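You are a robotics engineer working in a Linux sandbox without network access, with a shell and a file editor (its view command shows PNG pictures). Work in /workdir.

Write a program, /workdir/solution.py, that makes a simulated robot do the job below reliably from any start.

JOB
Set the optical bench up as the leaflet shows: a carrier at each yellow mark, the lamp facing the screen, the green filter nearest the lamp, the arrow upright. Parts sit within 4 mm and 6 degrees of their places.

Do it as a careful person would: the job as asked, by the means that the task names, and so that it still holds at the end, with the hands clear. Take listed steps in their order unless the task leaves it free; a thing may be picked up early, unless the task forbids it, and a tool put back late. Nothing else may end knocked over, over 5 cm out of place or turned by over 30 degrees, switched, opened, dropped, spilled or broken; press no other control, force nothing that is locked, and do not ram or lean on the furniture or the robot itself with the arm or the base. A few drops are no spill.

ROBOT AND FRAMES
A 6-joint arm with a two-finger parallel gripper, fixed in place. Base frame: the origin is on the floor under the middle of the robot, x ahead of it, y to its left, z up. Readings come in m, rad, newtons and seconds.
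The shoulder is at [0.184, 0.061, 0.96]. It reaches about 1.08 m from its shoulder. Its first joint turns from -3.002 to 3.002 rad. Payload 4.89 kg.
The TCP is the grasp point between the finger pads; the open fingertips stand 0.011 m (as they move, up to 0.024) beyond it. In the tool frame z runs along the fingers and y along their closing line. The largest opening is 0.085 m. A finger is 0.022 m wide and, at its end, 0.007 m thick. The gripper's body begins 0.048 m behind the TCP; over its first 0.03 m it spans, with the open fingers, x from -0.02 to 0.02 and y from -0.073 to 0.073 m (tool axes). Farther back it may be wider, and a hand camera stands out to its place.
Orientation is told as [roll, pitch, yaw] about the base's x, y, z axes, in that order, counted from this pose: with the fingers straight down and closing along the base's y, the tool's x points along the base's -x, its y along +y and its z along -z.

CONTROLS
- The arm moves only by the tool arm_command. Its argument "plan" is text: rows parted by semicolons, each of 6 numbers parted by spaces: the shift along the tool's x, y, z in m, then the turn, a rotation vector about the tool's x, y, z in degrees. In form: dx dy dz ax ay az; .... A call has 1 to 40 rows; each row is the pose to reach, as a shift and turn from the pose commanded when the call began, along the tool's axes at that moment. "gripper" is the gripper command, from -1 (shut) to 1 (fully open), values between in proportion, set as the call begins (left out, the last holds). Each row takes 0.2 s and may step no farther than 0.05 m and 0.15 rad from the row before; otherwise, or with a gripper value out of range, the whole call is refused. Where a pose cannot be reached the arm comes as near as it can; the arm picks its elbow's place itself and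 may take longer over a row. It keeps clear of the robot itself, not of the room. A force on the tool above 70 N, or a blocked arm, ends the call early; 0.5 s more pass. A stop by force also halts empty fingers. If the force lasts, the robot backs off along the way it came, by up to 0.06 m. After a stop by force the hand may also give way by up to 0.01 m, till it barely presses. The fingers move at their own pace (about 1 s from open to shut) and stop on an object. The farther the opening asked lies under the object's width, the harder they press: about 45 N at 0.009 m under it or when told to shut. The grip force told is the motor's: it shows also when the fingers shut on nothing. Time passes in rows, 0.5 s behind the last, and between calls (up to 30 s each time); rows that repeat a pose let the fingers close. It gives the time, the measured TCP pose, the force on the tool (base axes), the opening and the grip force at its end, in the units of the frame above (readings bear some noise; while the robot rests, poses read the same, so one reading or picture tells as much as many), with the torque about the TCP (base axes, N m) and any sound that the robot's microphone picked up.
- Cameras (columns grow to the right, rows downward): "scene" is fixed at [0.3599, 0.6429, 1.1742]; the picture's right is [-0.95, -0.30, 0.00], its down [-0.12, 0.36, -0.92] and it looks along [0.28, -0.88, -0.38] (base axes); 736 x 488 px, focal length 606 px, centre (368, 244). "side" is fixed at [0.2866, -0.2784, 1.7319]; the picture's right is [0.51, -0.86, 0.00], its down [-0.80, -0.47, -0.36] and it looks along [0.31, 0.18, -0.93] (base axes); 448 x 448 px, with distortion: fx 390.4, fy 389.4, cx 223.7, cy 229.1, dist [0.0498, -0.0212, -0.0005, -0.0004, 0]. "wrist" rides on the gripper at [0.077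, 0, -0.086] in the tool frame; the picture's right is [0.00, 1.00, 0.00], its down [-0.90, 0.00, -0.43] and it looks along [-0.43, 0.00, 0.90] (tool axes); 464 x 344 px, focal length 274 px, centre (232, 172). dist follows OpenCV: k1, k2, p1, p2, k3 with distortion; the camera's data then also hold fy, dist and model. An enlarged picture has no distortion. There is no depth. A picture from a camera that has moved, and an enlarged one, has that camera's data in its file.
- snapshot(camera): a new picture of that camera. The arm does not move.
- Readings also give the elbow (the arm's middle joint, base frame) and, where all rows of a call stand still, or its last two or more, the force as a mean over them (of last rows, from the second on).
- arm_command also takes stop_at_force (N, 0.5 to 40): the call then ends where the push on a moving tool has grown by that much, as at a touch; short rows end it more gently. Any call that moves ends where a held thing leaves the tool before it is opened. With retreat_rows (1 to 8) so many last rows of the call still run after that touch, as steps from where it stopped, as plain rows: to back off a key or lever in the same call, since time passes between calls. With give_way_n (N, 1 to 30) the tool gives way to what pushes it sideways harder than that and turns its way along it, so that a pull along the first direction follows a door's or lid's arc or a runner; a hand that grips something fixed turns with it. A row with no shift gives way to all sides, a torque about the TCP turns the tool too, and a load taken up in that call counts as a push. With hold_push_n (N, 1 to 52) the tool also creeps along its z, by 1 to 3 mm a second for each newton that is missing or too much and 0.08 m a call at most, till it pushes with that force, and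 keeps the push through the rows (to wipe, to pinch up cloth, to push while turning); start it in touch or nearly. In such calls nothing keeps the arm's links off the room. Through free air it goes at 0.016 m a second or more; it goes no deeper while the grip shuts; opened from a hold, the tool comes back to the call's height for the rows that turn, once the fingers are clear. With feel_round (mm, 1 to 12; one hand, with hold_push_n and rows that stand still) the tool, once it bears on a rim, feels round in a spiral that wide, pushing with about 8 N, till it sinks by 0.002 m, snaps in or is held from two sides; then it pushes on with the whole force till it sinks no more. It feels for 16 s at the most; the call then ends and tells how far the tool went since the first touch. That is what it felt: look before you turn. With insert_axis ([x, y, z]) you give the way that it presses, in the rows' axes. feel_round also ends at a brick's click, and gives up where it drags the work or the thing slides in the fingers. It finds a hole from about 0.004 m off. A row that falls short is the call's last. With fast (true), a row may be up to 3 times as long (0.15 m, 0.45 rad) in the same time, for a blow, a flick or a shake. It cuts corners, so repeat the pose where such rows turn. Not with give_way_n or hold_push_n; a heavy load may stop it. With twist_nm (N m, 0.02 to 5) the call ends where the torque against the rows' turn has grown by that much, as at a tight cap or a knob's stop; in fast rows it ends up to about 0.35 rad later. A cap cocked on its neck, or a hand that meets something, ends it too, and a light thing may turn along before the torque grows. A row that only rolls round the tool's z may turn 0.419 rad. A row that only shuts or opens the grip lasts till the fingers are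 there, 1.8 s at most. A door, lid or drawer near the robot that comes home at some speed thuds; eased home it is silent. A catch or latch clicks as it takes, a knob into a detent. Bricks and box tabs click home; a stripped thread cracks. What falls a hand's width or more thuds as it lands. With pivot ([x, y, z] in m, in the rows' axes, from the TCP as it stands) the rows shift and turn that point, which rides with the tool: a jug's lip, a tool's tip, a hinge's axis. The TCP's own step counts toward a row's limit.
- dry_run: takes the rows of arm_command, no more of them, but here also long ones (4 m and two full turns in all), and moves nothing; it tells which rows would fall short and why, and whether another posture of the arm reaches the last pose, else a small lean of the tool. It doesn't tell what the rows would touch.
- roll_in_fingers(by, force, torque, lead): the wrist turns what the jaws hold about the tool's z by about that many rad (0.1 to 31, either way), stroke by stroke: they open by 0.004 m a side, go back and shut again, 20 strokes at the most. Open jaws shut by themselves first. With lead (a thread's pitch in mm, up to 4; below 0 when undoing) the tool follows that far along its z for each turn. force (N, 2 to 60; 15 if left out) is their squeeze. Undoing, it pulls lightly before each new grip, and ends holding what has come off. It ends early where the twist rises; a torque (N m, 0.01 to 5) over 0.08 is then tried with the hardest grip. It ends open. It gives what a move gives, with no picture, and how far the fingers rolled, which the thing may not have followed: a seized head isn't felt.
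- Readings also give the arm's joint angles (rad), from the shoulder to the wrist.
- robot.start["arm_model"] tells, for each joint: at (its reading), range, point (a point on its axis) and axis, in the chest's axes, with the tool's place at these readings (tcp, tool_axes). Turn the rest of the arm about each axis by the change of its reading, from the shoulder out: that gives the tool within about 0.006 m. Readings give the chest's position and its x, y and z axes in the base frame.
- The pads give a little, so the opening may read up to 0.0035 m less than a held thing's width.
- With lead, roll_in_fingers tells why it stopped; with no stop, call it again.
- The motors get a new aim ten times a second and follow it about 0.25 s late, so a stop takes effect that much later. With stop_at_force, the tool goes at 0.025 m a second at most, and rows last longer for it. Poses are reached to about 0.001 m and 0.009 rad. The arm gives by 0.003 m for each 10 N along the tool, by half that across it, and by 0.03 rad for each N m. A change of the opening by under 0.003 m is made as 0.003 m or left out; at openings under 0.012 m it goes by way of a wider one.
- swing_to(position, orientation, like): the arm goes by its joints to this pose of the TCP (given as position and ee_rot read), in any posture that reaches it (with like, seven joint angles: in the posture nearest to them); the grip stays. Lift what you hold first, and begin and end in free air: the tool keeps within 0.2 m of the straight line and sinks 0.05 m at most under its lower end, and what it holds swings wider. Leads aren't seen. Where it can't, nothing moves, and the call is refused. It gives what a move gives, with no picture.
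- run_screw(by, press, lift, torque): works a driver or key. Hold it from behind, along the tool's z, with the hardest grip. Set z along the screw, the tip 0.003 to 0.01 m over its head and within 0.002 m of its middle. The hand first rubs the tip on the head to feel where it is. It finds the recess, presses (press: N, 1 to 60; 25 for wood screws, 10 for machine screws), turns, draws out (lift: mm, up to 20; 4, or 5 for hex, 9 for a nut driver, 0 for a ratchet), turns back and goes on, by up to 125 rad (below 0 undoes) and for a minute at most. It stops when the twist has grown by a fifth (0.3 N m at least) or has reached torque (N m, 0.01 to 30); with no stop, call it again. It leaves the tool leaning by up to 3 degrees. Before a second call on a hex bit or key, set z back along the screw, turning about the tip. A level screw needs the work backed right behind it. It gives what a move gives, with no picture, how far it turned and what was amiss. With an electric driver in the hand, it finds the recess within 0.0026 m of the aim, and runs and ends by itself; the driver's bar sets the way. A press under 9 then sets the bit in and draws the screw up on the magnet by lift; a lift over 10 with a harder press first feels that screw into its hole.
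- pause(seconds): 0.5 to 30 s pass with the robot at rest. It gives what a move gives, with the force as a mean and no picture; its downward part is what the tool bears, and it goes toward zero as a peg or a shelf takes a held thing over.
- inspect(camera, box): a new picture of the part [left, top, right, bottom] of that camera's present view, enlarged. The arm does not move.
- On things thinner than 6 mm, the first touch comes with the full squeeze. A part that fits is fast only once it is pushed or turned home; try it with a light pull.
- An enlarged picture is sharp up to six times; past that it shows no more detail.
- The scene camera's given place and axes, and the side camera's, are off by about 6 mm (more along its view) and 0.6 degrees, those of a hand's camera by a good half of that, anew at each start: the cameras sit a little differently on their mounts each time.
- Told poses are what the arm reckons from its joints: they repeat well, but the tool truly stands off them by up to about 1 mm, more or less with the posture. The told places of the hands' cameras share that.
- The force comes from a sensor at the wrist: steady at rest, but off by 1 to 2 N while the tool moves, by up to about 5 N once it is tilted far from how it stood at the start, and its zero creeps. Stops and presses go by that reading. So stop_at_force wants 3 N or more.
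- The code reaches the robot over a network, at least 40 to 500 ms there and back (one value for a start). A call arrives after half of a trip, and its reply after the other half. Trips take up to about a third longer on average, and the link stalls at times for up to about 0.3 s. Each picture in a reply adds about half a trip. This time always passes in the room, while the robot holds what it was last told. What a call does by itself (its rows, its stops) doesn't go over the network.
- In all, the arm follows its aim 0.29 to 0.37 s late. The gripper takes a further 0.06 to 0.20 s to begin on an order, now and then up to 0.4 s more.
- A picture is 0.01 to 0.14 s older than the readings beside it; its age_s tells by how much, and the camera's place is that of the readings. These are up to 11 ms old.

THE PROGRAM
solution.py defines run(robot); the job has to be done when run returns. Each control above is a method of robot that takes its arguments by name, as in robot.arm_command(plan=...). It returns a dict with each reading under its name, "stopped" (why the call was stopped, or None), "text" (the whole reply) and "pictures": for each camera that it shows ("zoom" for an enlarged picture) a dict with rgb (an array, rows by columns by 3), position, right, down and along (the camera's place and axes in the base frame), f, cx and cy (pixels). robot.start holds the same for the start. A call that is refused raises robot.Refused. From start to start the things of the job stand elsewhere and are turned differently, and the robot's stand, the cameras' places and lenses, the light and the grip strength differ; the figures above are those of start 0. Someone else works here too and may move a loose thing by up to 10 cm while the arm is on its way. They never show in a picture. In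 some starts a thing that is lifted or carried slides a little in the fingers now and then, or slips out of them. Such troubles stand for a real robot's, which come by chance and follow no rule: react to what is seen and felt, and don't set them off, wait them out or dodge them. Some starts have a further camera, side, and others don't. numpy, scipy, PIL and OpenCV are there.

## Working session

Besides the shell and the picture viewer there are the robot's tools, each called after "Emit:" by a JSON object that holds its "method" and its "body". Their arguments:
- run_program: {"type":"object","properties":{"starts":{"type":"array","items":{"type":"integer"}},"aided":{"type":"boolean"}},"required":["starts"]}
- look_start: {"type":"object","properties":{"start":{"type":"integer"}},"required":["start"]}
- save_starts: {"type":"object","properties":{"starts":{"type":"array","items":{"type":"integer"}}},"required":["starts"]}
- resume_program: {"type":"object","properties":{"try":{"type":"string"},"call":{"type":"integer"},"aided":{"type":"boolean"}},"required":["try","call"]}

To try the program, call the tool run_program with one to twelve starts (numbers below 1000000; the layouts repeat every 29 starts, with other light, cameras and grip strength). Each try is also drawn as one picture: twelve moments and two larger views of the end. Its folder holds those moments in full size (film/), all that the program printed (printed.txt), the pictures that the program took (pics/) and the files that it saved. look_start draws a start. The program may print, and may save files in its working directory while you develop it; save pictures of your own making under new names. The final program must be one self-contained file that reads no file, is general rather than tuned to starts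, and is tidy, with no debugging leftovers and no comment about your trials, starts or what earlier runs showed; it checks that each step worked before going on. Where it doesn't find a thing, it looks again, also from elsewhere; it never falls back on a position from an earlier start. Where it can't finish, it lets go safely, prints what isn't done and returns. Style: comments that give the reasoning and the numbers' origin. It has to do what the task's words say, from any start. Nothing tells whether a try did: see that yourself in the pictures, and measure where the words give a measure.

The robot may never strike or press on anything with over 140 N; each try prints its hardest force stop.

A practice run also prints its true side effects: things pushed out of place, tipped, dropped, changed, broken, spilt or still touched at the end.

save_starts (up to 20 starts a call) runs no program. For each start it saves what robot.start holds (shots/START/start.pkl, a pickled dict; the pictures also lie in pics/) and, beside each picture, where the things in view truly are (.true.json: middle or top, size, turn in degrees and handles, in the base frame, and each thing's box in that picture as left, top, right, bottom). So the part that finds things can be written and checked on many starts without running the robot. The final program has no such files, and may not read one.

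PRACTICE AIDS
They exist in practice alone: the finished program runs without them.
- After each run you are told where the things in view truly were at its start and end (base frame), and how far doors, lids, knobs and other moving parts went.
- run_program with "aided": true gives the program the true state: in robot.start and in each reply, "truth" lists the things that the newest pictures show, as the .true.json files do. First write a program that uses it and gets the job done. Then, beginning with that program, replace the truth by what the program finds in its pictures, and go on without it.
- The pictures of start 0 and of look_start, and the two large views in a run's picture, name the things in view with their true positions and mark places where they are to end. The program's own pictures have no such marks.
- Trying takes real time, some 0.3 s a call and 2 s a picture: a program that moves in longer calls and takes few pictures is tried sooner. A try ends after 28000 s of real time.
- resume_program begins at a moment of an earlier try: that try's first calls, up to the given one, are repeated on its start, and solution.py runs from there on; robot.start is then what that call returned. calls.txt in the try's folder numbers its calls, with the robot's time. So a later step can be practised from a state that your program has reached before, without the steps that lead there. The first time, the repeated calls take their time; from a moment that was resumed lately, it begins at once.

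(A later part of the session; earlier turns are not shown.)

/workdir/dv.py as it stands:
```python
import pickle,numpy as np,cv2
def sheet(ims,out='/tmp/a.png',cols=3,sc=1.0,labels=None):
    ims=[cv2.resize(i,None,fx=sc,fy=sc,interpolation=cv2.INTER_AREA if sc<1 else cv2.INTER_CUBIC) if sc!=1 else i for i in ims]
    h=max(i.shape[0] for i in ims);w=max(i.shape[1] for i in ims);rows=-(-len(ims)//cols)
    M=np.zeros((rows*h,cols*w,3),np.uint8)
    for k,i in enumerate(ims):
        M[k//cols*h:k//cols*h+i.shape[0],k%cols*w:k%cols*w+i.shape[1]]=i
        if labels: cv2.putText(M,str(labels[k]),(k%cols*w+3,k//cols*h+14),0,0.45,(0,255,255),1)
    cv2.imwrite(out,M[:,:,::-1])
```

```bash
cd /workdir && cat src/g_search.py src/h_scene.py
```

```text
# ---------------------------------------------------------------- searching for a shape

def sphere(n):
    """Directions spread evenly over the sphere."""
    z, a = 1 - (2 * np.arange(n) + 1) / n, np.arange(n) * np.pi * (3 - np.sqrt(5))
    return np.column_stack([np.sqrt(1 - z**2) * np.cos(a), np.sqrt(1 - z**2) * np.sin(a), z])


SIDES = sphere(160)


def spread(weights, n):
    """n indices, drawn evenly in proportion to the weights."""
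    total = np.cumsum(weights + 1e-9)
    return np.searchsorted(total, (np.arange(n) + 0.5) / n * total[-1])


EDGES, FACES, HALO = 48, 32, 20          # how many points of each sort stand for a shape


@functools.lru_cache(maxsize=None)
def aspects(shape):
    """What shows of a shape from each of the SIDES: points of its edges, of its coloured faces
    and of a halo just outside those; the edges' directions; the other points' colours; and
    the coloured area, against its mean over all sides."""
    painted = shape.colours != ""
    numbers = np.array([list(COLOURS).index(c) if c else 0 for c in shape.colours])
    nearest = KDTree(shape.skin).query(shape.points)[1]
    own, rows = [(shape.pieces, np.eye(4))], []
    for side in SIDES:
        eye = shape.middle + 2 * side
        k, sure = shape.showing(eye)
        length = np.linalg.norm(np.cross(shape.along[k], side), axis=1)
        edges = k[spread(sure * length, EDGES)]
        area = np.maximum(shape.normals @ side, 0) * painted
        area[area > 0] *= ~hidden(shape.skin[area > 0] + 0.4 * MM * side, eye, own)
        faces = spread(area, FACES)
        beside = shape.points[k] + 4 * MM * shape.outward(k, side)
        clear = (sure == 1) & painted[nearest[k]] & ~hidden(beside - side, eye, own)
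        halo = spread(length * clear, HALO)
        points = np.vstack([shape.points[edges], shape.skin[faces], beside[halo]])
        rows.append((np.float32(points - shape.middle), np.float32(shape.along[edges]),
                     numbers[np.r_[faces, nearest[k[halo]]]], area.sum()))
    points, along, colours, area = map(np.array, zip(*rows))
    return points, along, colours, area / area.mean()


class Sketch:
    """A view cut down to about 1.3 mm a pixel, for judging thousands of poses at once: its
    colours, and the distance to the nearest edge in each of eight directions."""

    def __init__(self, view, near, solids):
        self.camera = view.camera
        depth = np.linalg.norm(near - self.camera[:3, 3])
        scale = min(1.0, depth / view.f / (1.3 * MM))
        self.f, self.centre = view.f * scale, (view.centre + 0.5) * scale - 0.5

        def small(image):
            return cv2.resize(np.float32(image), None, fx=scale, fy=scale,
                              interpolation=cv2.INTER_AREA)

        self.open = small(view.uncovered(solids)) > 0.99
        self.open[[0, -1]] = self.open[:, [0, -1]] = False
        self.colours = np.array([cv2.GaussianBlur(small(m), (0, 0), 0.8)
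                                 for m in view.masks.values()])
        shade = cv2.GaussianBlur(np.log(small(view.rgb) + 40), (0, 0), 0.7)
        dx, dy = (cv2.Sobel(shade, -1, i, 1 - i, scale=1000 / 8) for i in (1, 0))
        edge = cv2.Canny(dx.astype(np.int16), dy.astype(np.int16), 20, 35, L2gradient=True) > 0
        doubled = np.sum((dy - 1j * dx)**2, 2)          # twice the angle of the edge's run
        self.gaps = np.array([cv2.distanceTransform(
            np.uint8(~edge | (np.abs(np.angle(doubled * np.exp(-2j * a))) > np.pi / 4)),
            cv2.DIST_L2, 3) for a in np.arange(8) * np.pi / 8]).clip(0, 99)

    def tally(self, shape, R, middle, blur):
        """For each pose: the share of its edges that match and that are in view, and the
        area that has the right colour (less the halo's) and that is in view."""
        points, along, colours, area = aspects(shape)
        tallies = np.zeros((4, len(R)))
        ahead = apply(inv(self.camera), middle)
        margin = shape.radius * self.f
        pixels = ahead[:, :2] * self.f + ahead[:, 2:] * self.centre       # times their depth
        k = ((pixels > -margin) & (pixels < ahead[:, 2:] * self.open.shape[::-1] + margin)).all(1)
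        R, middle, ahead = R[k], middle[k], ahead[k]
        side = (np.einsum("nij,ni->nj", R, self.camera[:3, 3] - middle) @ SIDES.T).argmax(1)
        into = np.float32(self.camera[:3, :3].T @ R).transpose(0, 2, 1)
        local = points[side] @ into + np.float32(ahead)[:, None]
        flat = local[..., :2] / np.maximum(local[..., 2:], 0.01)
        u, v = (np.clip(flat[..., k] * self.f + self.centre[k] + 0.5, 0,
                        self.open.shape[1 - k] - 1).astype(int) for k in (0, 1))
        run = along[side] @ into
        run = run[..., :2] - flat[:, :EDGES] * run[..., 2:]
        way = np.rint(np.arctan2(run[..., 1], run[..., 0]) * 8 / np.pi).astype(int) % 8
        seen = self.open[v, u]
        gaps = self.gaps[way, v[:, :EDGES], u[:, :EDGES]]
        edge = np.exp(-0.5 * (gaps / blur)**2) * seen[:, :EDGES]
        colour = self.colours[colours[side], v[:, EDGES:], u[:, EDGES:]] * seen[:, EDGES:]
        colour = colour[:, :FACES].mean(1) - 0.7 * colour[:, FACES:].mean(1)
        tallies[:, k] = [edge.mean(1), seen[:, :EDGES].mean(1), area[side] * colour,
                         area[side] * seen[:, EDGES:EDGES + FACES].mean(1)]
        return tallies


def likeness(shape, R, middle, sketches, blur):
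    """How well poses match the sketches, from 0 to about 1. A part of one more view is
    counted as missed, so a pose that is barely in view, or only edge-on, scores low."""
    batches = [slice(k, k + 4000) for k in range(0, len(R), 4000)]      # to spare memory
    edge, edges, colour, area = np.hstack(
        [sum(s.tally(shape, R[k], middle[k], blur) for s in sketches) for k in batches])
    return np.maximum(colour / (area + 0.7), 0.01) * (0.3 + edge / (edges + 0.3))


def distinct(R, middle, scores, n, apart, degrees):
    """Indices of the n best poses that differ from each other in place or in turn."""
    chosen, scores = [], scores.copy()
    while len(chosen) < n and scores.max() >= 0:
        best = scores.argmax()
        chosen.append(best)
        turned = np.einsum("nij,ij->n", R, R[best]) < 1 + 2 * np.cos(np.radians(degrees))
        scores[~turned & (np.linalg.norm(middle - middle[best], axis=1) < apart)] = -1
    return chosen


def search(shape, R, middle, sketches, floor, level, rng):
    """Breed the best poses from first guesses: each round keeps fewer of them and shakes them
    less. A `level` shape only slides and turns on the table, and none sinks below `floor`."""
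    corners = shape.corners[ConvexHull(shape.corners).vertices] - shape.middle
    free = np.array([1, 1, 0, 0, 0, 1] if level else [1, 1, 0.7, 0.7, 0.7, 1])
    for shake, blur, keep in [(7, 4, 60), (5, 3, 50), (4, 2.5, 30), (3, 2, 20), (2, 1.5, 12),
                              (1.5, 1.2, 8), (1, 1, 6)]:
        scores = likeness(shape, R, middle, sketches, blur)
        best = distinct(R, middle, scores, keep, 0.015, 25)
        parents = np.repeat(best, 900 // len(best))
        noise = rng.normal(size=(len(parents), 6)) * free * shake * MM
        noise *= rng.random(noise.shape) < 0.5
        noise[::900 // len(best)] = 0
        R = Rotation.from_rotvec(noise[:, 3:] * 1.5 / shape.radius).as_matrix() @ R[parents]
        middle = middle[parents] + noise[:, :3]
        if level:       # only its ends tell where a long thing lies lengthwise
            middle += R[:, :, 0] * (1, 1, 0) * rng.permutation(noise[:, :1]) * (shape.radius / 0.03 - 1)
        else:
            middle[:, 2] = np.maximum(middle[:, 2], floor - (R[:, 2] @ corners.T).min(1))
    scores = likeness(shape, R, middle, sketches, 1)
    best = distinct(R, middle, scores, 3, 0.015, 25)
    return R[best], middle[best]


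def vote(views, points, colour, solids=()):
    """The share of the views that show the colour at each of the points, and how many views
    show each point at all. A view has no say against a point that the solids may hide."""
    total, count = np.zeros((2, len(points)))
    for view in views:
        u, v = np.clip(view.project(points)[0] + 0.5, 0, view.size - 1).astype(int).T
        has = view.masks[colour] * view.uncovered()
        total += has[v, u]
        count += np.maximum(has, view.uncovered(solids))[v, u]
    return total / np.maximum(count, 1), count


def grid(*axes):
    return np.stack(np.meshgrid(*axes, indexing="ij"), -1)


# ---------------------------------------------------------------- what stands where

# The part of the room that the arm can reach, ahead of the robot.
REACH_X, REACH_Y = (0.25, 1.15), (-0.85, 0.65)
RAIL_X = np.arange(-360, 360, 0.5)      # mm along the rail, to well beyond its ends


class Scene:
    """The table and the things on it, as far as they have been seen."""

    def __init__(self):
        self.things = kit()
        self.rng = np.random.default_rng(0)
        self.height = self.top = self.bare = self.marks = None

    def __getitem__(self, name):
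        return self.things[name]

    def others(self, *but):
        return [t for t in self.things.values() if t.pose is not None and t not in but]

    def solids(self, *but):
        return [t.solid for t in self.others(*but)]

    def find_table(self, views, height=None):
        """The table's height is that at which the views agree best on what is table top;
        its outline is the hull of the large patches of that colour."""
        def shares(height, step):
            cells = grid(np.arange(*REACH_X, step), np.arange(*REACH_Y, step), [height])[:, :, 0]
            share, count = vote(views, cells.reshape(-1, 3), "table")
            return cells, share.reshape(cells.shape[:2]), count.reshape(cells.shape[:2])

        def discord(height):
            _, share, count = shares(height, 6 * MM)
            return np.sum(share * (1 - share) * (count > 1)) / (np.sum(share * (count > 1)) + 1)

        if height is None:
            height = min(np.arange(0.56, 0.92, 0.02), key=discord)
            height = min(height + np.arange(-15, 16, 3) * MM, key=discord)
        cells, share, _ = shares(height, 5 * MM)
        labels, _ = ndimage.label(ndimage.binary_opening(share > 0.7, iterations=3))
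        sizes = np.bincount(labels.ravel())
        patches = (labels > 0) & (sizes[labels] > 0.05 * sizes[1:].max())
        self.height, self.top = height, ConvexHull(cells[patches][:, :2]).equations
        room = ndimage.distance_transform_edt(patches) * 5 * MM
        self.bare = cells[::4, ::4][room[::4, ::4] > 0.04]

    def off_table(self, points):
        """How far points lie outside the table's outline."""
        return (points[..., :2] @ self.top[:, :2].T + self.top[:, 2]).max(-1)

    def find_rail(self, views):
        """The rail is where five yellow patches, each the size of a mark, lie on a line."""
        step = 2 * MM
        cells = grid(np.arange(*REACH_X, step), np.arange(*REACH_Y, step), [self.height + 0.018])
        share, _ = vote(views, cells.reshape(-1, 3), "yellow")
        labels, n = ndimage.label(share.reshape(cells.shape[:2]) > 0.4)
        patches = [cells[labels == k + 1][:, 0] for k in range(n)]
        spots = np.array([p.mean(0) for p in patches if 500 < len(p) * (step / MM)**2 < 1800])
        guesses = []
        for a, b in itertools.permutations(spots, 2):
            along = unit(b - a)
            row = spots[np.linalg.norm(np.cross(spots - a, along), axis=1) < 6 * MM]
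            places = np.sort((row - a) @ along)
            if len(row) == 5 and np.ptp(places) < min(0.47, np.linalg.norm(b - a) + MM):
                R = np.column_stack([along, np.cross(Z, along), Z])
                # The scale lies 29 mm beside the ridge, with all marks within the ridge's ends.
                guesses += [(pose(R, a + R @ [x, 0.029, -0.018]), (places - x) / MM)
                            for x in np.arange(places[-1] - 0.235, places[0] + 0.235, 3 * MM)]
        if not guesses:
            return False
        plain = rail_shape([1000])
        sketches = [Sketch(view, spots.mean(0), []) for view in views]
        scores = likeness(plain, np.array([T[:3, :3] for T, _ in guesses]),
                          np.array([apply(T, plain.middle) for T, _ in guesses]), sketches, 2.5)
        T, marks = guesses[scores.argmax()]
        rail = self.things.setdefault("rail", Thing("rail", plain, "white", two_faced=False))
        rail.shape = rail_shape(marks)
        rail.pose, _ = refine(rail.shape, T, views, [], (8, 8, 15, 0.1, 0.1, 1),
                              blurs=(8, 6, 5, 4, 3, 2))
        # Its long edges say nothing of where it ends: there the dark feet stick out beside
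        # the plate, and the table begins.
        feet = self.along_rail(views, (34, 38, 42), 10, "dark")
        table = self.along_rail(views, (-30, -15, 0, 15), 14, "table")

        def endings(middle):
            out = np.abs(RAIL_X - middle)
            return ((feet - table)[(out > 222) & (out < 248)].mean()
                    + (table - feet)[(out > 258) & (out < 284)].mean())

        rail.pose = rail.pose @ pose(p=max(np.arange(-70, 70), key=endings) * MM * X)
        if not self.read_marks(views):
            return False
        rail.pose, _ = refine(rail.shape, rail.pose, views, [], (8, 8, 8, 0.1, 0.1, 1),
                              blurs=(4, 3, 2, 1.5))
        return True

    def along_rail(self, views, ys, z, colour):
        """How much of a colour shows at each RAIL_X, on a strip given in the rail's frame."""
        strip = apply(self["rail"].pose, grid(RAIL_X, ys, [z]).reshape(-1, 3) * MM)
        return vote(views, strip, colour)[0].reshape(len(RAIL_X), -1).mean(1)

    def read_marks(self, views):
        """Measure the middles of the yellow marks along the rail."""
        yellow = self.along_rail(views, np.arange(-40, -17, 2), 18, "yellow") > 0.3
        labels, n = ndimage.label(ndimage.binary_closing(yellow, iterations=8) & (abs(RAIL_X) < 250))
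        runs = [RAIL_X[labels == k + 1] for k in range(n)]
        marks = [run.mean() for run in runs if np.ptp(run) > 25]
        if len(marks) == 5:
            self.marks = np.array(marks) * MM
            self["rail"].shape = rail_shape(marks)
        return len(marks) == 5

    def patches(self, thing, views, around, reach):
        """Clouds of points in the air that the views show in the thing's colour and that no
        other thing accounts for; all over the table, or within reach of a point."""
        step, others = 6 * MM, self.others(thing)
        spans = [REACH_X, REACH_Y] if around is None else around[:2, None] + [-reach, reach]
        cells = grid(*(np.arange(*span, step) for span in spans),
                     self.height + np.arange(2, 170 if thing.pinches else 40, 8) * MM)
        points = cells.reshape(-1, 3)
        hiders = [t.solid for t in others if t.pinches and around is not None]
        share, count = vote(views, points, thing.colour, hiders)
        k = np.flatnonzero((share > 0.6) & (count >= min(2, len(views))))
        k = k[self.off_table(points[k]) < 0.01]
        for other in others:
            alike = other.shape.skin[np.isin(other.shape.colours, thing.alike)]
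            if len(alike) and len(k):
                local = apply(inv(other.pose), points[k])
                k = k[(KDTree(alike).query(local)[0] > 8 * MM) & (other.shape.gap(local) > 0)]
        mask = np.zeros(len(points), bool)
        mask[k] = True
        labels, _ = ndimage.label(mask.reshape(cells.shape[:3]), np.ones((3, 3, 3)))
        sizes = np.bincount(labels.ravel())[1:]
        return [cells[labels == k + 1] for k in np.argsort(-sizes)[:10] if sizes[k] >= 5]

    def guesses(self, thing, clouds, at_rest, n):
        """For each cloud, n orientations and middles that put the thing's colour into it: at
        rest on the table, or else in any orientation and at any height."""
        shape, rng = thing.shape, self.rng
        painted = shape.skin[(shape.colours == thing.colour) & (shape.skin[:, 2] < 0.09)]
        anchor, corners = painted.mean(0) - shape.middle, shape.corners - shape.middle
        for cloud in clouds:
            if not at_rest:
                R = Rotation.random(n, rng).as_matrix()
                some = (rng.choice(painted, n) - shape.middle)[..., None]
                middle = rng.choice(cloud, n) - (R @ some)[..., 0]
                middle[:, 2] = np.maximum(middle[:, 2], self.height - (R[:, 2] @ corners.T).min(1))
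                yield R, middle
                continue
            R = Rotation.from_euler("z", rng.random((n, 1)) * 2 * np.pi).as_matrix()
            R = R @ rng.choice(thing.rests, n)
            heights = self.height - (R[:, 2] @ corners.T).min(1) + R[:, 2] @ anchor
            # A cloud is drawn out towards the cameras, so only its slice at that height counts.
            near = np.exp(-0.5 * ((heights[:, None] - cloud[::3, 2]) / 0.008)**2) + 1e-12
            centres = near @ cloud[::3] / near.sum(1, keepdims=True)
            some = cloud[::3][(near * rng.random(near.shape)).argmax(1)]
            places = centres + (some - centres) * rng.random((n, 1))**2
            yield R, np.c_[places[:, :2], heights] - R @ anchor

    def seats(self, thing):
        """The poses in which a part could stand in a hole or slot of another thing."""
        return [holder.pose @ pose(turn(Z, yaw), np.array(seat) * MM)
                for holder in self.others(thing) for seat in holder.seats.get(thing.foot, ())
                for yaw in ((0, 90, 180, 270)[:4 // len(thing.twins)] if thing.foot == "post" else (0,))]

    def plausibility(self, thing, T, views):
        """From 1 down to 0 for a pose that is mostly hidden, since its few edges match too
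        easily; and halved if it rests neither on the table nor on another thing."""
        shape, others = thing.shape, self.others(thing)
        points = apply(T, shape.probes[::len(shape.probes) // 40])
        shown = 1 - np.mean([hidden(points, v.camera[:3, 3], self.solids(thing)) for v in views])
        flat = (thing.rests[:, 2] @ T[2, :3]).max() > 0.97
        borne = (flat and apply(T, shape.corners)[:, 2].min() < self.height + 0.004
                 or any(separation(shape, T, t.shape, t.pose) < 0.003 for t in others))
        return min(1, shown / 0.45) * (1 if borne else 0.5)

    def find(self, thing, views, around=None, but_not=(), reach=0.075):
        """Search the views for a thing, all over the table or within reach of a point, `but_not`
        near some points. Returns its likeliest pose and a score; true finds score 0.25 to 0.9."""
        shape, solids = thing.shape, self.solids(thing)
        near = np.array([0.7, 0, self.height]) if around is None else around

        def covers(eye):
            """Nearer parts may hide this one, and what others show of its colour is no evidence."""
            depth = np.inf if around is None else np.linalg.norm(around - eye)
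            return [([p for p in t.shape.pieces if p.colour in thing.alike or t.pinches
                      and np.linalg.norm(apply(t.pose, p.middle) - eye) < depth], t.pose)
                    for t in self.others(thing)]

        sketches = [Sketch(view, near, covers(view.camera[:3, 3])) for view in views]

        def rate(poses, blur):
            return likeness(shape, np.array([T[:3, :3] for T in poses]),
                            np.array([apply(T, shape.middle) for T in poses]), sketches, blur)

        def allowed(point):
            return all(np.linalg.norm(point - other) > 0.035 for other in but_not)

        def judged(T, play, favour):
            if thing.upended is not None and T[2, 2] < -0.1:
                T = T @ thing.upended
            T, quality = refine(shape, T, views, solids, play, blurs=(2, 1.3, 0.8, 0.5))
            favour *= self.plausibility(thing, T, views) * allowed(apply(T, shape.middle))
            # Bare steel mirrors what is round it, so a wrong colour says little against it.
            return T, favour * quality * np.sqrt(rate([T], 1)[0] + 0.12 * (thing.colour == "bare"))

        # A seat hides some of a part's colour, and is where it most likely is.
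        seats = [T for T in self.seats(thing) if self.is_vacant(thing, T)
                 and (around is None or np.linalg.norm(apply(T, shape.middle) - around) < reach)]
        found = [(None, 0) if thing.pose is None else judged(thing.pose, thing.play, 1.1)]
        if seats:
            found += [judged(seats[k], SEATED, 1.3) for k in np.argsort(-rate(seats, 2))[:3]]
        clouds = self.patches(thing, views, around, reach) if max(s for _, s in found) < 0.45 else []
        clouds = [cloud for cloud in clouds if allowed(cloud.mean(0))]
        bred = []
        for at_rest in (True, False)[:bool(clouds) * (1 + bool(thing.pinches))]:
            n = 1000 if at_rest else 2000 if around is None else 40000 // len(clouds)
            R, middle = map(np.vstack, zip(*bred, *self.guesses(thing, clouds, at_rest, n)))
            bred.append(search(shape, R, middle, sketches, self.height, at_rest, self.rng))
            poses = [pose(R, middle - R @ shape.middle) for R, middle in zip(*bred[-1])]
            found += [judged(T, thing.play, 1 if at_rest else 0.9)
                      for T in poses if not self.overlaps(thing, T)]
        best = max(found, key=lambda fit: fit[1])[0]
        if best is not None and thing.lookalikes:
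            poses = [best @ change for change in thing.lookalikes]
            found += [judged(poses[k], thing.play, 1) for k in np.argsort(-rate(poses, 1.5))[:3]]
        return max(found, key=lambda fit: fit[1])

    def confirms(self, thing, views):
        """Whether the views still show a thing's edges at its pose."""
        play = (1, 1, 1, 1, 1, 1) if thing.pinches else LEVEL
        return refine(thing.shape, thing.pose, views, self.solids(thing), play, blurs=(1.5, 1))[1] > 0.3

    def overlaps(self, thing, T):
        """Whether over a third of a thing would lie inside or just on others in this pose."""
        points = apply(T, thing.shape.skin[::5])
        return any(np.mean(t.shape.gap(apply(inv(t.pose), points)) < 0) > 0.35
                   for t in self.others(thing))

    def is_vacant(self, thing, T):
        return all(np.linalg.norm(t.middle - apply(T, thing.shape.middle)) > 0.014
                   for t in self.others(thing) if t.pinches)

    def locate(self, thing, views, but_not=()):
        """Search the whole table for a thing. The search is one of chance, and what never gets
        a closer look is given more rounds of it."""
        thing.pose = None
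        for _ in range(1 if thing.pinches else 4):
            thing.pose, score = self.find(thing, views, but_not=but_not)
            if score > 0.36:
                break
        if score < 0.15:
            thing.pose = None

    def take_stock(self, views, but_not=None):
        """Check each thing against an overview, and search for those that have gone.
        `but_not` gives for some things the points near which they are known not to be."""
        if not self.confirms(self["rail"], views):
            self.find_rail(views)
        for thing in self.others(self["rail"]):
            if not self.confirms(thing, views):
                thing.pose = None
        for thing in self.things.values():
            if thing.pose is None:
                self.locate(thing, views, (but_not or {}).get(thing, ()))

    def in_jaws(self, part, grip, expected, view):
        """A held part's pose in a view, how well it fits, and whether the part has slid from
        where it is expected. Between flat pads it can only slide, and turn about the closing
        line; a round part may roll as well."""
        shape, solids = part.shape, self.solids(part)
        jaws = pose(view.tool[:3, :3], apply(expected, grip.point))
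        T, quality = refine(shape, expected, [view], solids, (0.4, 0.4, 0.4, 0.4, 0.5, 0.5), jaws,
                            blurs=(0.8, 0.5, 0.35, 0.25))
        shifts = np.arange(-16, 17, 2) * MM
        slips = grid(shifts, [0], shifts, [0], np.radians(np.arange(-30, 31, 3)), [0]).reshape(-1, 6)
        turns = jaws[:3, :3] @ Rotation.from_rotvec(slips[:, 3:]).as_matrix() @ jaws[:3, :3].T
        R = turns @ expected[:3, :3]
        middle = apply(jaws, slips[:, :3]) + turns @ (apply(expected, shape.middle) - jaws[:3, 3])
        sketch = Sketch(view, jaws[:3, 3], [])
        edge, edges, _, _ = sketch.tally(shape, R, middle, 1.5)
        # Shiny parts lose their colour from so near, so edges alone also pick some guesses.
        best = {k for scores in (edge / (edges + 0.2), likeness(shape, R, middle, [sketch], 1.5))
                for k in distinct(R, middle, scores, 4, 0.004, 7)}
        seeds = [expected] + [pose(R[k], middle[k] - R[k] @ shape.middle) for k in best]
        if shape.round.any():
            seeds += [expected @ roll for roll in part.lookalikes[:2] + part.lookalikes[-2:]]

        def merit(fit):
            """The farther a slide, the more evidence it takes."""
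            moved = np.linalg.norm(apply(fit[0], grip.point) - jaws[:3, 3])
            return fit[1] - 0.015 - 2 * moved - 0.001 * angle(fit[0], expected)

        other = max((refine(shape, seed, [view], solids, (2, 0.6, 2, 2, 3, 2), jaws,
                            blurs=(2, 1.3, 0.8, 0.5, 0.35, 0.25)) for seed in seeds), key=merit)
        return (*other, True) if merit(other) > quality else (T, quality, False)
```

```bash
cd /workdir && cat src/z_debug.py rl.py ed.py st.sh res.py t20.py t23.py drops.txt; ls
```

```text
# DEBUG LAYER
DROPS = []
RESUME = False
import pickle, time, traceback, os
np.set_printoptions(precision=2, suppress=True, linewidth=200)
_log = []; _J = [None]; _n = [0]; _t = [0]; _c0 = time.process_time()
_f = open('log.txt', 'w'); _print = print
def _p(*a): _print('%6.1f|%4.0f' % (_t[0], time.process_time() - _c0), *a, file=_f, flush=True)
def print(*a): _print(*a, file=_f, flush=True); _print('%.0f' % _t[0], *a)
def _fmt(T): return '%s %s' % ((T[:3, 3] * 1000).round(1), np.degrees(rotvec(T[:3, :3])).round(1))
def _wrap(cls, name, after=None, before=None):
    f = getattr(cls, name)
    def g(self, *a, **k):
        if before: before(self, *a, **k)
        r = f(self, *a, **k)
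        if after: after(self, r, *a, **k)
        return r
    setattr(cls, name, g)
def _read(s, r, reply):
    _t[0] = reply['t']; s.last = reply
    if reply.get('stopped') or 'out of reach' in reply['text']:
        _p('   STOP', (reply['stopped'] or '').replace('the force on the tool changed by as much as was asked; the commanded pose now lies on the row\'s line, as far along as the tool got', 'F'), reply['contact_force'], [l for l in reply['text'].split('\n') if 'reach' in l or 'sound' in l or 'heard' in l])
    else:
        x = [l for l in reply['text'].split('\n') if 'sound' in l or 'heard' in l]
        if x: _p('   SOUND', x)
_wrap(Arm, 'read', _read)
def _view(s, v, pic):
    v.n = _n[0]; _n[0] += 1
    sc = _J[0].scene if _J[0] else None
    if _n[0] > (900 if DROPS else 520): raise SystemError('too many pictures')
    _log.append(dict(n=v.n, t=_t[0], pic={k: (x if k != 'rgb' else cv2.imencode('.png', x)[1]) for k, x in pic.items()}, opening=s.opening, mount=s.optics.mount.copy(), tint=s.optics.tint,
                     poses={n: t.pose for n, t in sc.things.items()} if sc else {}, height=sc and sc.height, marks=sc and sc.marks, top=sc and sc.top, bare=None, fits=[]))
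_wrap(Arm, 'view', _view)
_refine = refine; _quiet = [0]
def refine(shape, T, views, solids, play, *a, **k):
    U, q = _refine(shape, T, views, solids, play, *a, **k)
    if not _quiet[0] and _J[0] and views:
        name = min((t for t in _J[0].scene.things.values() if t.shape is shape), key=lambda t: 9 if t.pose is None else distance(t.pose, U)).name
        _log[views[-1].n]['fits'].append((name, U, q))
        _p('   fit', name, 'v%d' % views[-1].n, 'q %.2f' % q, 'd', ((apply(U, shape.middle) - apply(T, shape.middle)) * 1000).round(1), np.degrees(rotvec(U[:3, :3] @ T[:3, :3].T)).round(1))
    return U, q
def _q(n):
    def f(*a, **k): _quiet[0] += n
    return f
def _found(s, r, thing, views, around=None, but_not=()):
    _quiet[0] -= 1
    _p('  find', thing.name, 'v%d' % views[-1].n, '%.2f' % r[1], None if r[0] is None else (apply(r[0], thing.shape.middle).round(4).tolist(), round(float(np.degrees(np.arccos(min(1, r[0][2, 2])))))))
_wrap(Scene, 'find', _found, _q(1))
_conf = Scene.confirms
def _confirms(s, thing, views):
    _quiet[0] += 1; r = _conf(s, thing, views); _quiet[0] -= 1
    if not r: _p('  gone', thing.name)
    return r
Scene.confirms = _confirms
def _mv(s, r, thing, goals):
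    if r is None: _p('  NO PLAN'); return
    c, g, r0, goal, r1 = r
    _p('  plan %.1f' % c, 'rank %.1f w %.0f' % (g.rank, g.width * 1000), 'lean %.0f %.0f' % (lean(thing.pose @ g.tool), lean(goal @ g.tool)), 'room', r0, r1, 'direct +%.0f' % (1000 * (goal[2, 3] - goals[0][2, 3])) if any(goal is T for T in goals) else 'VIA ' + _fmt(goal))
_wrap(Planner, 'next_move', _mv)
_wrap(Job, 'fit', before=lambda s, p: _p('==', p.name))
_wrap(Arm, 'jaws', lambda s, r, o: _p('   jaws %.1f -> %.1f %.0fN' % (o * 1000, s.opening * 1000, s.squeeze), s.last['contact_force']))
_wrap(Arm, 'settle', lambda s, r, g, *a: _p('   settle', _fmt(inv(g) @ s.pose)))
def _inj(s, r, part, grip, e, v):
    _quiet[0] -= 1; _log[v.n]['fits'].append((part.name, r[0], r[1]))
    _p('   held v%d q %.2f' % (v.n, r[1]), _fmt(inv(v.tool) @ r[0] @ grip.tool @ pose(p=(0, 0, 0))), 'SLID %.1f %.1f' % (np.linalg.norm(apply(r[0], grip.point) - apply(e, grip.point)) * 1000, angle(r[0], e)) if r[2] else '')
_wrap(Scene, 'in_jaws', _inj, _q(1))
def _ins(s, r, seat, base=None, spare=0): _p('   in, short %.1f' % ((inv(seat()) @ s.arm.pose @ s.held)[2, 3] * 1000), s.arm.last['contact_force'])
_wrap(Job, 'insert', _ins)
def _mis(s, r, part):
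    T = min(s.goals(part), key=lambda T: angle(T, part.pose))
    if r < 3: _p('  mis %.2f' % r, _fmt(inv(T) @ part.pose))
_wrap(Job, 'misplacement', _mis)
_wrap(Job, 'get_bearings', lambda s, r: _p('mount', (untwist(s.arm.optics.mount) * 1000).round(1), 'marks', s.scene.marks * 1000, 'h %.4f' % s.scene.height))
_travel = Job.travel; _drops = set(); _rng = [None]
def _trav(s, goal, opening=None):
    if s.part and s.part.name in _drops:
        _drops.remove(s.part.name)
        path = s.planner.route(s.arm.pose, goal, s.arm.opening, (s.part, s.held))
        if path:
            k = int(_rng[0].integers(len(path)))
            if k: s.arm.follow(path[:k])
            _p('DROP', s.part.name, k, len(path), _fmt(s.arm.pose @ s.held))
            s.arm.follow(path[k:k + 3], min(0.085, s.grip.width + 0.012)); s.arm.follow([s.arm.aim] * 3); s.doubts = True
            raise Trouble('the arm was stopped on its way')
    return _travel(s, goal, opening)
Job.travel = _trav
def _resume(robot):
    import json
    d, n, code = json.load(open('/workdir/resume.json'))
    log = pickle.load(open('/workdir/runs/%s/log.pkl' % d, 'rb')); e = log[n]
    class Proxy: pass
    p = Proxy(); pic = dict(log[0]['pic']); pic['rgb'] = cv2.imdecode(pic['rgb'], 1)
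    p.start = dict(log[-1]['start'], pictures={'wrist': pic})
    j = Job(p); _J[0] = j; j.arm.robot = robot; S = j.scene
    j.arm.read(robot.pause(seconds=0.5)); j.arm.aim = j.arm.pose
    j.arm.optics.mount, j.arm.optics.tint = e['mount'], e['tint']
    S.height, S.marks, S.top, S.bare = e['height'], e['marks'], e['top'], log[-1]['bare']
    S.things['rail'] = Thing('rail', rail_shape(S.marks / MM), 'white', two_faced=False)
    for k, T in e['poses'].items(): S[k].pose = T
    return j, code, p.start
def run(robot):
    if RESUME: j, code, start = _resume(robot)
    else:
        _rng[0] = r = np.random.default_rng(int(robot.start['pictures']['wrist']['rgb'].sum()))
        for group, n in DROPS: _drops.update(r.choice(group, n, replace=False))
        j = Job(robot); _J[0] = j; code = 'j.run()'; start = robot.start
    try: exec(code, dict(globals(), j=j, S=j.scene, arm=j.arm, robot=robot))
    except Exception: print(traceback.format_exc()[-900:])
    _log[-1].update(end={n: t.pose for n, t in j.scene.things.items()}, bare=j.scene.bare, start={k: v for k, v in start.items() if k != 'pictures'})
    pickle.dump(_log, open('log.pkl', 'wb'))
    import resource
    _p('END'); _print('END', _n[0], 'pics', int(time.process_time() - _c0), 'cpu', resource.getrusage(0).ru_maxrss // 1000, 'MB')
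from lib import *
class Run:
    def __init__(s,d):
        d=glob.glob(f'runs/{d}*')[0] if not d.startswith('runs') else d
        s.log=pickle.load(open(d+'/log.pkl','rb'));s.kit=kit()
    def view(s,n):
        e=s.log[n];o=Optics();o.mount=e['mount'] if n>21 else s.log[22]['mount'];o.tint=s.log[-1]['tint']
        p=dict(e['pic']);p['rgb']=cv2.imdecode(p['rgb'],1);return View(p,e['opening'],o)
    def scene(s,n):
        e=s.log[n];S=Scene();S.height,S.marks,S.top,S.bare=e['height'],e['marks'],e['top'],s.log[-1].get('bare')
        S.things['rail']=Thing('rail',rail_shape(S.marks/MM),'white',two_faced=False)
        for k,T in e['poses'].items(): S[k].pose=T
        return S
    def show(s,n,fits=True):
        v=s.view(n);it=[(s.kit[k].shape,T) for k,T,q in s.log[n]['fits'] if k in s.kit] if fits else []
        im=draw(v,it);cv2.putText(im,str(n),(5,20),0,0.6,(255,0,255),2);return im
def mont(ims,cols=2,w=690,f='/tmp/a.png'):
    ims=[cv2.resize(i,(w,int(w*344/464)),interpolation=cv2.INTER_AREA) for i in ims]
    while len(ims)%cols: ims.append(ims[0]*0)
    cv2.imwrite(f,np.vstack([np.hstack(ims[i:i+cols]) for i in range(0,len(ims),cols)])[...,::-1])
if __name__=='__main__':
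    R=Run(sys.argv[1]);ns=[a for a in sys.argv[2:]]
    cols=2 if len(ns)<=4 else 3
    mont([R.show(int(n.strip('r')),not n.endswith('r')) for n in ns],cols,690 if cols==2 else 464)
def sub(f,a,b,n=1):
    s=open('/workdir/src/'+f).read()
    assert s.count(a)>=1,(f,a)
    open('/workdir/src/'+f,'w').write(s.replace(a,b) if n==0 else s.replace(a,b,n))
def between(f,a,b,new):
    s=open('/workdir/src/'+f).read();i=s.index(a);j=s.index(b,i) if b else len(s)
    open('/workdir/src/'+f,'w').write(s[:i]+new+s[j:])
#!/bin/bash
# summary of troubles in a run
for d in runs/$1_start*; do echo "#### $d $(tail -1 $d/log.txt)"; grep -nE "DROP|SLID [0-9.]+ |^[a-zA-Z]|STOP [^s]|STOP stopped in row [0-9]+: [^F]|SOUND|gone|NO PLAN" $d/log.txt | awk '{ if (match($0,/SLID [0-9.]+ [0-9.]+/)) { split(substr($0,RSTART,RLENGTH),a," "); if (a[2]<2 && a[3]<2.5) next } print substr($0,1,210) }' | head -${2:-25}; done
# res.py run view code-file  -> writes resume.json, prints the call number
import sys,json
d,n=sys.argv[1],int(sys.argv[2]);code=open(sys.argv[3]).read() if sys.argv[3].endswith('.py') else sys.argv[3]
json.dump([d,n,code],open('/workdir/resume.json','w'))
calls=[l.split() for l in open(f'/workdir/runs/{d}/calls.txt')]
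print('call',[c for c in calls if c[-1]=='inspect'][n-1])
# planner-level simulation with random drops
exec(open('rl.py').read().split("if __name__")[0])
def first_scene(R):
    for n in range(24,60):
        e=R.log[n]
        if e['marks'] is not None and sum(T is not None for T in e['poses'].values())>=17 and e['poses']['leaflet'] is not None: return R.scene(n)
def chain(J,P,part,verbose=False):
    out=[]
    for k in range(4):
        home=J.goals(part);goals=[shifted(T,s*Z) for s in SPARE[part.foot] for T in home]
        t=time.time();m=P.next_move(part,goals);t=time.time()-t
        if m is None: out.append('NOPLAN');return False,out
        c,g,r0,goal,r1=m;direct=any(goal is T for T in goals)
        s='%.1f/r%.1f/w%.0f/l%.0f,%.0f/%s/%.0fs'%(c,g.rank,g.width*1000,lean(part.pose@g.tool),lean(goal@g.tool),'+%.0f'%(1000*(goal[2,3]-home[0][2,3])) if direct else 'via',t)
        look=P.looks(part.middle,apply(part.pose,part.shape.skin)[::20],3,J.scene.solids(part),np.eye(4),0.23,0)
        if len(look)<2: s+='FEWLOOKS'
        hov=backed(part.pose@g.tool,RUN_UP)
        if look and P.route(look[-1],hov,g.opened(r0)) is None: s+='NOROUTE1'
        up=shifted(part.pose@g.tool,RUN_UP*P.way_out(part,part.pose));held=inv(g.tool)
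        over=(shifted(goal,(DEPTH[part.foot]+0.016-(goal[2,3]-home[0][2,3]))*Z) if direct else shifted(goal,0.025*Z))@g.tool
        if P.route(up,over,g.width,(part,held)) is None: s+='NOROUTE2'
        out.append(s)
        if direct: return 'NO' not in ''.join(out),out
        part.pose=goal
    return False,out
rng=np.random.default_rng(int(sys.argv[1]))
for d in sys.argv[3:]:
    R=Run('runs/'+d);S=first_scene(R);K=Kinematics(R.log[-1]['start']);P=Planner(K,S);J=Job.__new__(Job);J.scene=S
    print('####',d,flush=True)
    for name in STEPS:
        part=S[name];T0=part.pose
        if T0 is None: print(name,'unknown');part.pose=J.goals(part)[0];continue
        ok,out=chain(J,P,part);print('%-13s'%name,'ok ' if ok else 'BAD',out,flush=True)
        G=J.goals(part)[0]
        for i in range(int(sys.argv[2]) if name not in('carrier 1','carrier 2','carrier 4') else 0):
            for _ in range(2000):
                Rr=turn(Z,rng.random()*360)@part.rests[rng.integers(len(part.rests))]
                if part.foot=='plate' and abs(Rr[2,1])<.9: continue
                p=T0[:3,3]+(G[:3,3]-T0[:3,3])*rng.random()+rng.normal(size=3)*0.05
                T=pose(Rr,p);T[2,3]+=S.height-apply(T,part.shape.corners)[:,2].min()
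                if S.off_table(apply(T,part.shape.corners)).max()<0 and all(min(separation(part.shape,U,t.shape,t.pose),separation(t.shape,t.pose,part.shape,U))>0.001 for t in S.others(part) for U in (T,shifted(T,0.01*Z),shifted(T,0.02*Z))): break
            part.pose=T;near=min(separation(part.shape,T,t.shape,t.pose) for t in S.others(part))
            ok,out=chain(J,P,part);print('   drop up',Rr[2].round(1),'near %.0f r %.2f'%(near*1000,np.linalg.norm((T[:3,3]-K.base)[:2])),'ok ' if ok else 'BAD',out,flush=True)
        part.pose=G
# search for fallen parts near the drop point
exec(open('rl.py').read().split("if __name__")[0])
import re
def cases():
    for d in sorted(glob.glob('runs/014_start*'))+sorted(glob.glob('runs/0[2-9]*_start*'))+sorted(glob.glob('runs/01[6-9]_start*')):
        L=open(d+'/log.txt').read().split('\n')
        for i,l in enumerate(L):
            m=re.search(r'DROP (.*?) \d+ \d+ \[(.*?)\]',l)
            if not m: continue
            name=m[1];p=np.array(m[2].split(),float)/1000
            f=[re.search(r'find %s v(\d+) ([\d.]+) \(\[(.*?)\]'%name,x) for x in L[i:i+14]];f=[x for x in f if x]
            if not f: continue
            n=int(f[0][1]);true=KNOWN.get((d[5:],name))
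            if true is None and len(f)>1 and float(f[1][2])>0.3: true=eval(f[1][3])
            yield d,name,p,n,np.array(true) if true is not None else None
KNOWN={('014_start324','aperture'):[0.848,-0.310,0.7435],('014_start327','wide frame'):[0.58,-0.107,0.7745],('014_start327','filter'):[0.603,0.020,0.8795],('014_start331','lens'):[0.7755,-0.129,0.7925],('014_start331','aperture'):[0.8225,-0.285,0.7515]}
if __name__=='__main__':
  last=None
  for k,(d,name,p,n,true) in enumerate(cases()):
    if k%int(sys.argv[2])!=int(sys.argv[1]) or (len(sys.argv)>3 and (d[5:],name) not in KNOWN): continue
    if d!=last: R=Run(d);last=d
    S=R.scene(n);t=S[name];t.pose=None;V=[R.view(k) for k in range(n-16,n+1)];p=np.r_[p[:2],S.height+0.03];out=[]
    for rep in range(3 if len(sys.argv)>3 else 1):
        t0=time.time();T,sc=S.find(t,V,p,reach=0.15)
        out.append('%.2f err %s %.0fs'%(sc,None if T is None or true is None else int(1000*np.linalg.norm(apply(T,t.shape.middle)-true)),time.time()-t0))
    print(d[5:],'%-13s'%name,'fell',None if true is None else int(1000*np.linalg.norm((true-p)[:2])),out,[(len(c),int(1000*np.linalg.norm(c.mean(0)-true))) for c in S.patches(t,V,p,0.15)] if true is not None else '',flush=True)
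[(['filter','arrow','aperture','screen'],3),(['carrier 1','carrier 2','carrier 3','carrier 4','carrier 5'],1),(['lamp','lens','double frame','single frame','wide frame'],2)]
W0.pkl
W1.pkl
__pycache__
chk.py
dims.py
drops.txt
dv.py
e1.py
e2.py
e3.py
e4.py
e5.py
ed.py
lay.py
lib.py
lib0.py
lost.pkl
m1.py
m2.py
m3.py
mk.sh
mont.py
pics
res.py
resume.json
rl.py
runs
shots
solution.py
src
src_v1
src_v2
src_v3
st.sh
start0
t1.py
t10.py
t11.py
t12.py
t13.py
t14.py
t15.py
t16.py
t17.py
t18.py
t2.py
t20.py
t21.py
t22.py
t23.py
t3.py
t4.py
t5.py
t6.py
t7.py
t8.py
t9.py
tt.py
x1.py
```

```bash
cd /workdir && cat x1.py; tail -30 runs/015_start333/log.txt | cut -c1-220; cat t17.py t18.py | head -80; cat lib.py
```

```text
f=S['filter'];P=j.planner
j.examine(f)
# press on the face and drag towards the rack
n=f.pose[:3,1]*np.sign(f.pose[2,1]);c=f.middle+0.0015*n
way=S['rail'].pose[:3,1];print('way',way,'mid',c)
best=None
for yaw in range(0,360,30):
  for tilt in (0,15,30):
    for a in range(0,360,45):
      R=turn(Z,a)@turn(X,tilt)@turn(Z,yaw-a)@DOWN
      tool=pose(R,c+0.002*Z-R[:,2]*fingertip(0))
      if P.model.inverse(tool) is None: continue
      g=min(P.clearance(T,0,but=f) for T in (tool,backed(tool,.05),shifted(tool,0.035*way+0.012*Z)))
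      if best is None or g-tilt*1e-4>best[0]: best=g-tilt*1e-4,tool
tool=best[1];print(best[0],lean(tool))
j.travel(backed(tool,0.05),0.013);arm.jaws(0);print(arm.opening)
arm.slide_to(backed(tool,0.008),0.005,5)
print(arm.slide_to(backed(tool,-0.01),0.001,3),_fmt(inv(tool)@arm.pose))
arm.picture()
rows=[untwist(inv(arm.aim)@shifted(arm.aim,way*k*0.002)) for k in range(1,19)]
r=robot.arm_command(plan='; '.join(' '.join('%.5f'%v for v in row) for row in rows),hold_push_n=4);print(r['text']);arm.read(r);arm.aim=arm.pose
print(_fmt(inv(tool)@arm.pose));arm.picture()
arm.slide_to(backed(arm.pose,0.05),0.008)
j.examine(f);print(_fmt(f.pose))
print(j.fit(f))
1737.5|  47    fit double frame v44 q 0.86 d [-0. -0. -0.] [-0.  0. -0.]
1737.5|  47   mis 0.12 [ 0.1  0.2 -0.4] [ 0.2  0.2 -0.2]
1737.5|  64   plan 9.9 rank 6.4 w 50 lean 21 37 room 0.008 0.008 VIA [565.8 376.  742.5] [52.4 90.7 90.7]
1757.4|  65    jaws 66.0 -> 66.1 0N [0.3, 0.0, 0.8]
1761.6|  65    fit filter v45 q 0.91 d [ 0.   0.  -0.1] [ 0.  -0.  -0.1]
1764.8|  65    fit filter v46 q 0.89 d [ 0.3 -0.2  0.1] [ 0. -0. -0.]
1764.8|  65    settle [-0.1 -0.1 -0. ] [0.1 0.3 0.3]
1766.8|  65    jaws 41.0 -> 50.0 24N [1.0, 1.4, 0.3]
1769.7|  65    held v47 q 0.87 [ 0.3 -0.1  0.4] [-0.1 -0.2 -0.4] 
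filter: no free way
1772.0|  66    jaws 41.0 -> 50.0 23N [0.8, 1.2, -0.3]
1773.5|  66    held v48 q 0.87 [ 0.2 -0.   0.5] [-0.  -0.1 -0.4] 
1778.2|  66    STOP stopped in row 16: F [0.6, 1.4, 0.9] []
1779.6|  66    jaws 58.0 -> 58.1 0N [0.5, 1.4, 0.8]
1789.8|  67   find filter v51 0.83 ([0.7803, 0.0667, 0.7551], 71)
1789.8|  67    fit filter v51 q 0.86 d [0. 0. 0.] [-0. -0. -0.]
1789.8|  67 == double frame
1800.0|  68   find double frame v54 0.75 ([0.7006, 0.0602, 0.8239], 0)
1800.0|  68    fit double frame v54 q 0.87 d [-0.  0. -0.] [ 0. -0.  0.]
1800.0|  68   mis 0.09 [ 0.1  0.  -0.3] [ 0.1  0.2 -0.2]
1800.0|  83   plan 10.9 rank 7.4 w 50 lean 21 37 room 0.008 0.008 VIA [565.8 376.  742.5] [52.4 90.7 90.7]
1817.2|  83    jaws 66.0 -> 66.1 0N [0.7, -0.1, 0.2]
1821.4|  83    fit filter v55 q 0.91 d [0.2 0.  0. ] [ 0. -0. -0.]
1824.8|  83    fit filter v56 q 0.88 d [-0.1 -0.1 -0.1] [-0.  0. -0.]
1824.8|  83    settle [-0.6  0.1  0.4] [ 0.2 -0.1  0.1]
1827.2|  83    jaws 41.0 -> 50.0 29N [0.2, 1.1, 0.5]
1830.1|  83    held v57 q 0.86 [0.5 0.1 0.3] [0.2 0.3 0.2] 
filter: no free way
None
1830.1|  84 END
exec(open('rl.py').read().split("if __name__")[0])
for d in sys.argv[1:]:
    R=Run('runs/012_start'+d);S0=R.scene(22);o=Optics();o.tint=R.log[-1]['tint'];o.mount=R.log[22]['mount'].copy()
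    vs=[R.view(n) for n in range(1,15)]
    for v in vs: v.optics=o
    S=Scene();S.things['rail']=S0['rail'];S.marks=S0.marks;S.find_table(vs,S0.height)
    for t in S.things.values():
        if t.pose is None:
            t0=time.time();T,s=S.find(t,vs);t.pose=T
            print(d,t.name,'%.2f'%s,t.middle,'tilt %.0f yaw %.1f'%(np.degrees(np.arccos(min(1,T[2,2]))),np.degrees(np.arctan2(T[1,0],T[0,0]))),'pl %.2f'%S.plausibility(t,T,vs),'%.1fs'%(time.time()-t0),flush=True)
exec(open('rl.py').read().split("if __name__")[0])
import json,os
def prepared():
    if os.path.exists('/tmp/prep.pkl'): P=pickle.load(open('/tmp/prep.pkl','rb'))
    else: P={}
    for d in ['0','3','6','7','9','10','11']+['r%d'%s for s in REC]:
        if d[0]=='r':
            V,o,_,_=load(int(d[1:]));vs=V['survey'];extra=[v for k in V if k!='survey' and 'rail' in str(k) for v in V[k]]
        else:
            R=Run('runs/012_start'+d);o=Optics();vs=[R.view(n) for n in range(1,21)]
            for v in vs: v.optics=o
            vs,extra=vs[:14],vs[14:];o.learn_tint(vs)
        S=Scene()
        if d not in P:
            S.find_table(vs);S.find_rail(vs)
            for _ in range(2):
                S['rail'].pose=calibrate(o,S['rail'].shape,S['rail'].pose,vs+extra);S.read_marks(vs)
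            P[d]=o.mount,S['rail'].pose,S.marks;pickle.dump(P,open('/tmp/prep.pkl','wb'))
        o.mount,T,S.marks=P[d];S.things['rail']=Thing('rail',rail_shape(S.marks/MM),'white',two_faced=False);S['rail'].pose=T
        S.find_table(vs,T[2,3])
        yield d,S,vs
if __name__=='__main__':
  for d,S,vs in prepared():
    t0=time.time();out=[]
    for n in ['leaflet','rack','long holder','short holder']:
        T,s=S.find(S[n],vs);S[n].pose=T;out.append('%s %.2f (%.3f %.3f %.0f)'%(n[:4],s,*S[n].middle[:2],np.degrees(np.arctan2(T[1,0],T[0,0]))))
    print(d,len(vs),*out,'%.0fs'%(time.time()-t0),flush=True)
import pickle,time,sys,glob
from dv import *
for f in sorted(glob.glob('src/[a-w]_*.py')): exec(compile(open(f).read(),f,'exec'))
np.set_printoptions(precision=4,suppress=True,linewidth=170)
REC=[30,2,33,6,41,15,46,23,55,27,48,0]
def load(s):
    items,truth,st=pickle.load(open(f'runs/009_start{s}/log.pkl','rb'));o=Optics()
    V={}
    for i in items: V.setdefault(i['tag'],[]).append(View(i['pic'],0.085,o))
    o.learn_tint(V['survey']);return V,o,truth,st
def draw(view,items,sc=1):
    im=view.rgb.astype(np.uint8).copy()
    if sc!=1: im=cv2.resize(im,None,fx=sc,fy=sc,interpolation=cv2.INTER_CUBIC)
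    for k,(sh,T) in enumerate(items):
        oth=[(s.pieces,U) for j,(s,U) in enumerate(items) if j!=k]
        P,px,n,dp,rim=view.edges(sh,T,oth)
        for p,r in zip((px+0.5)*sc-0.5,rim): cv2.circle(im,(int(p[0]*16),int(p[1]*16)),9,(0,255,0) if r==1 else (0,255,255),-1,cv2.LINE_AA,4)
    return im
PAL=dict(bare=(0,255,255),table=(190,180,150),yellow=(255,230,0),blue=(0,60,255),red=(255,0,0),green=(0,200,0),wood=(160,90,20),white=(255,255,255),dark=(0,0,0))
def classes(v):
    im=np.full(v.rgb.shape,(120,0,140),np.uint8)
    for c,m in v.masks.items(): im[m>0]=PAL[c]
    im[v.uncovered()==0]=(70,70,70);return im
```

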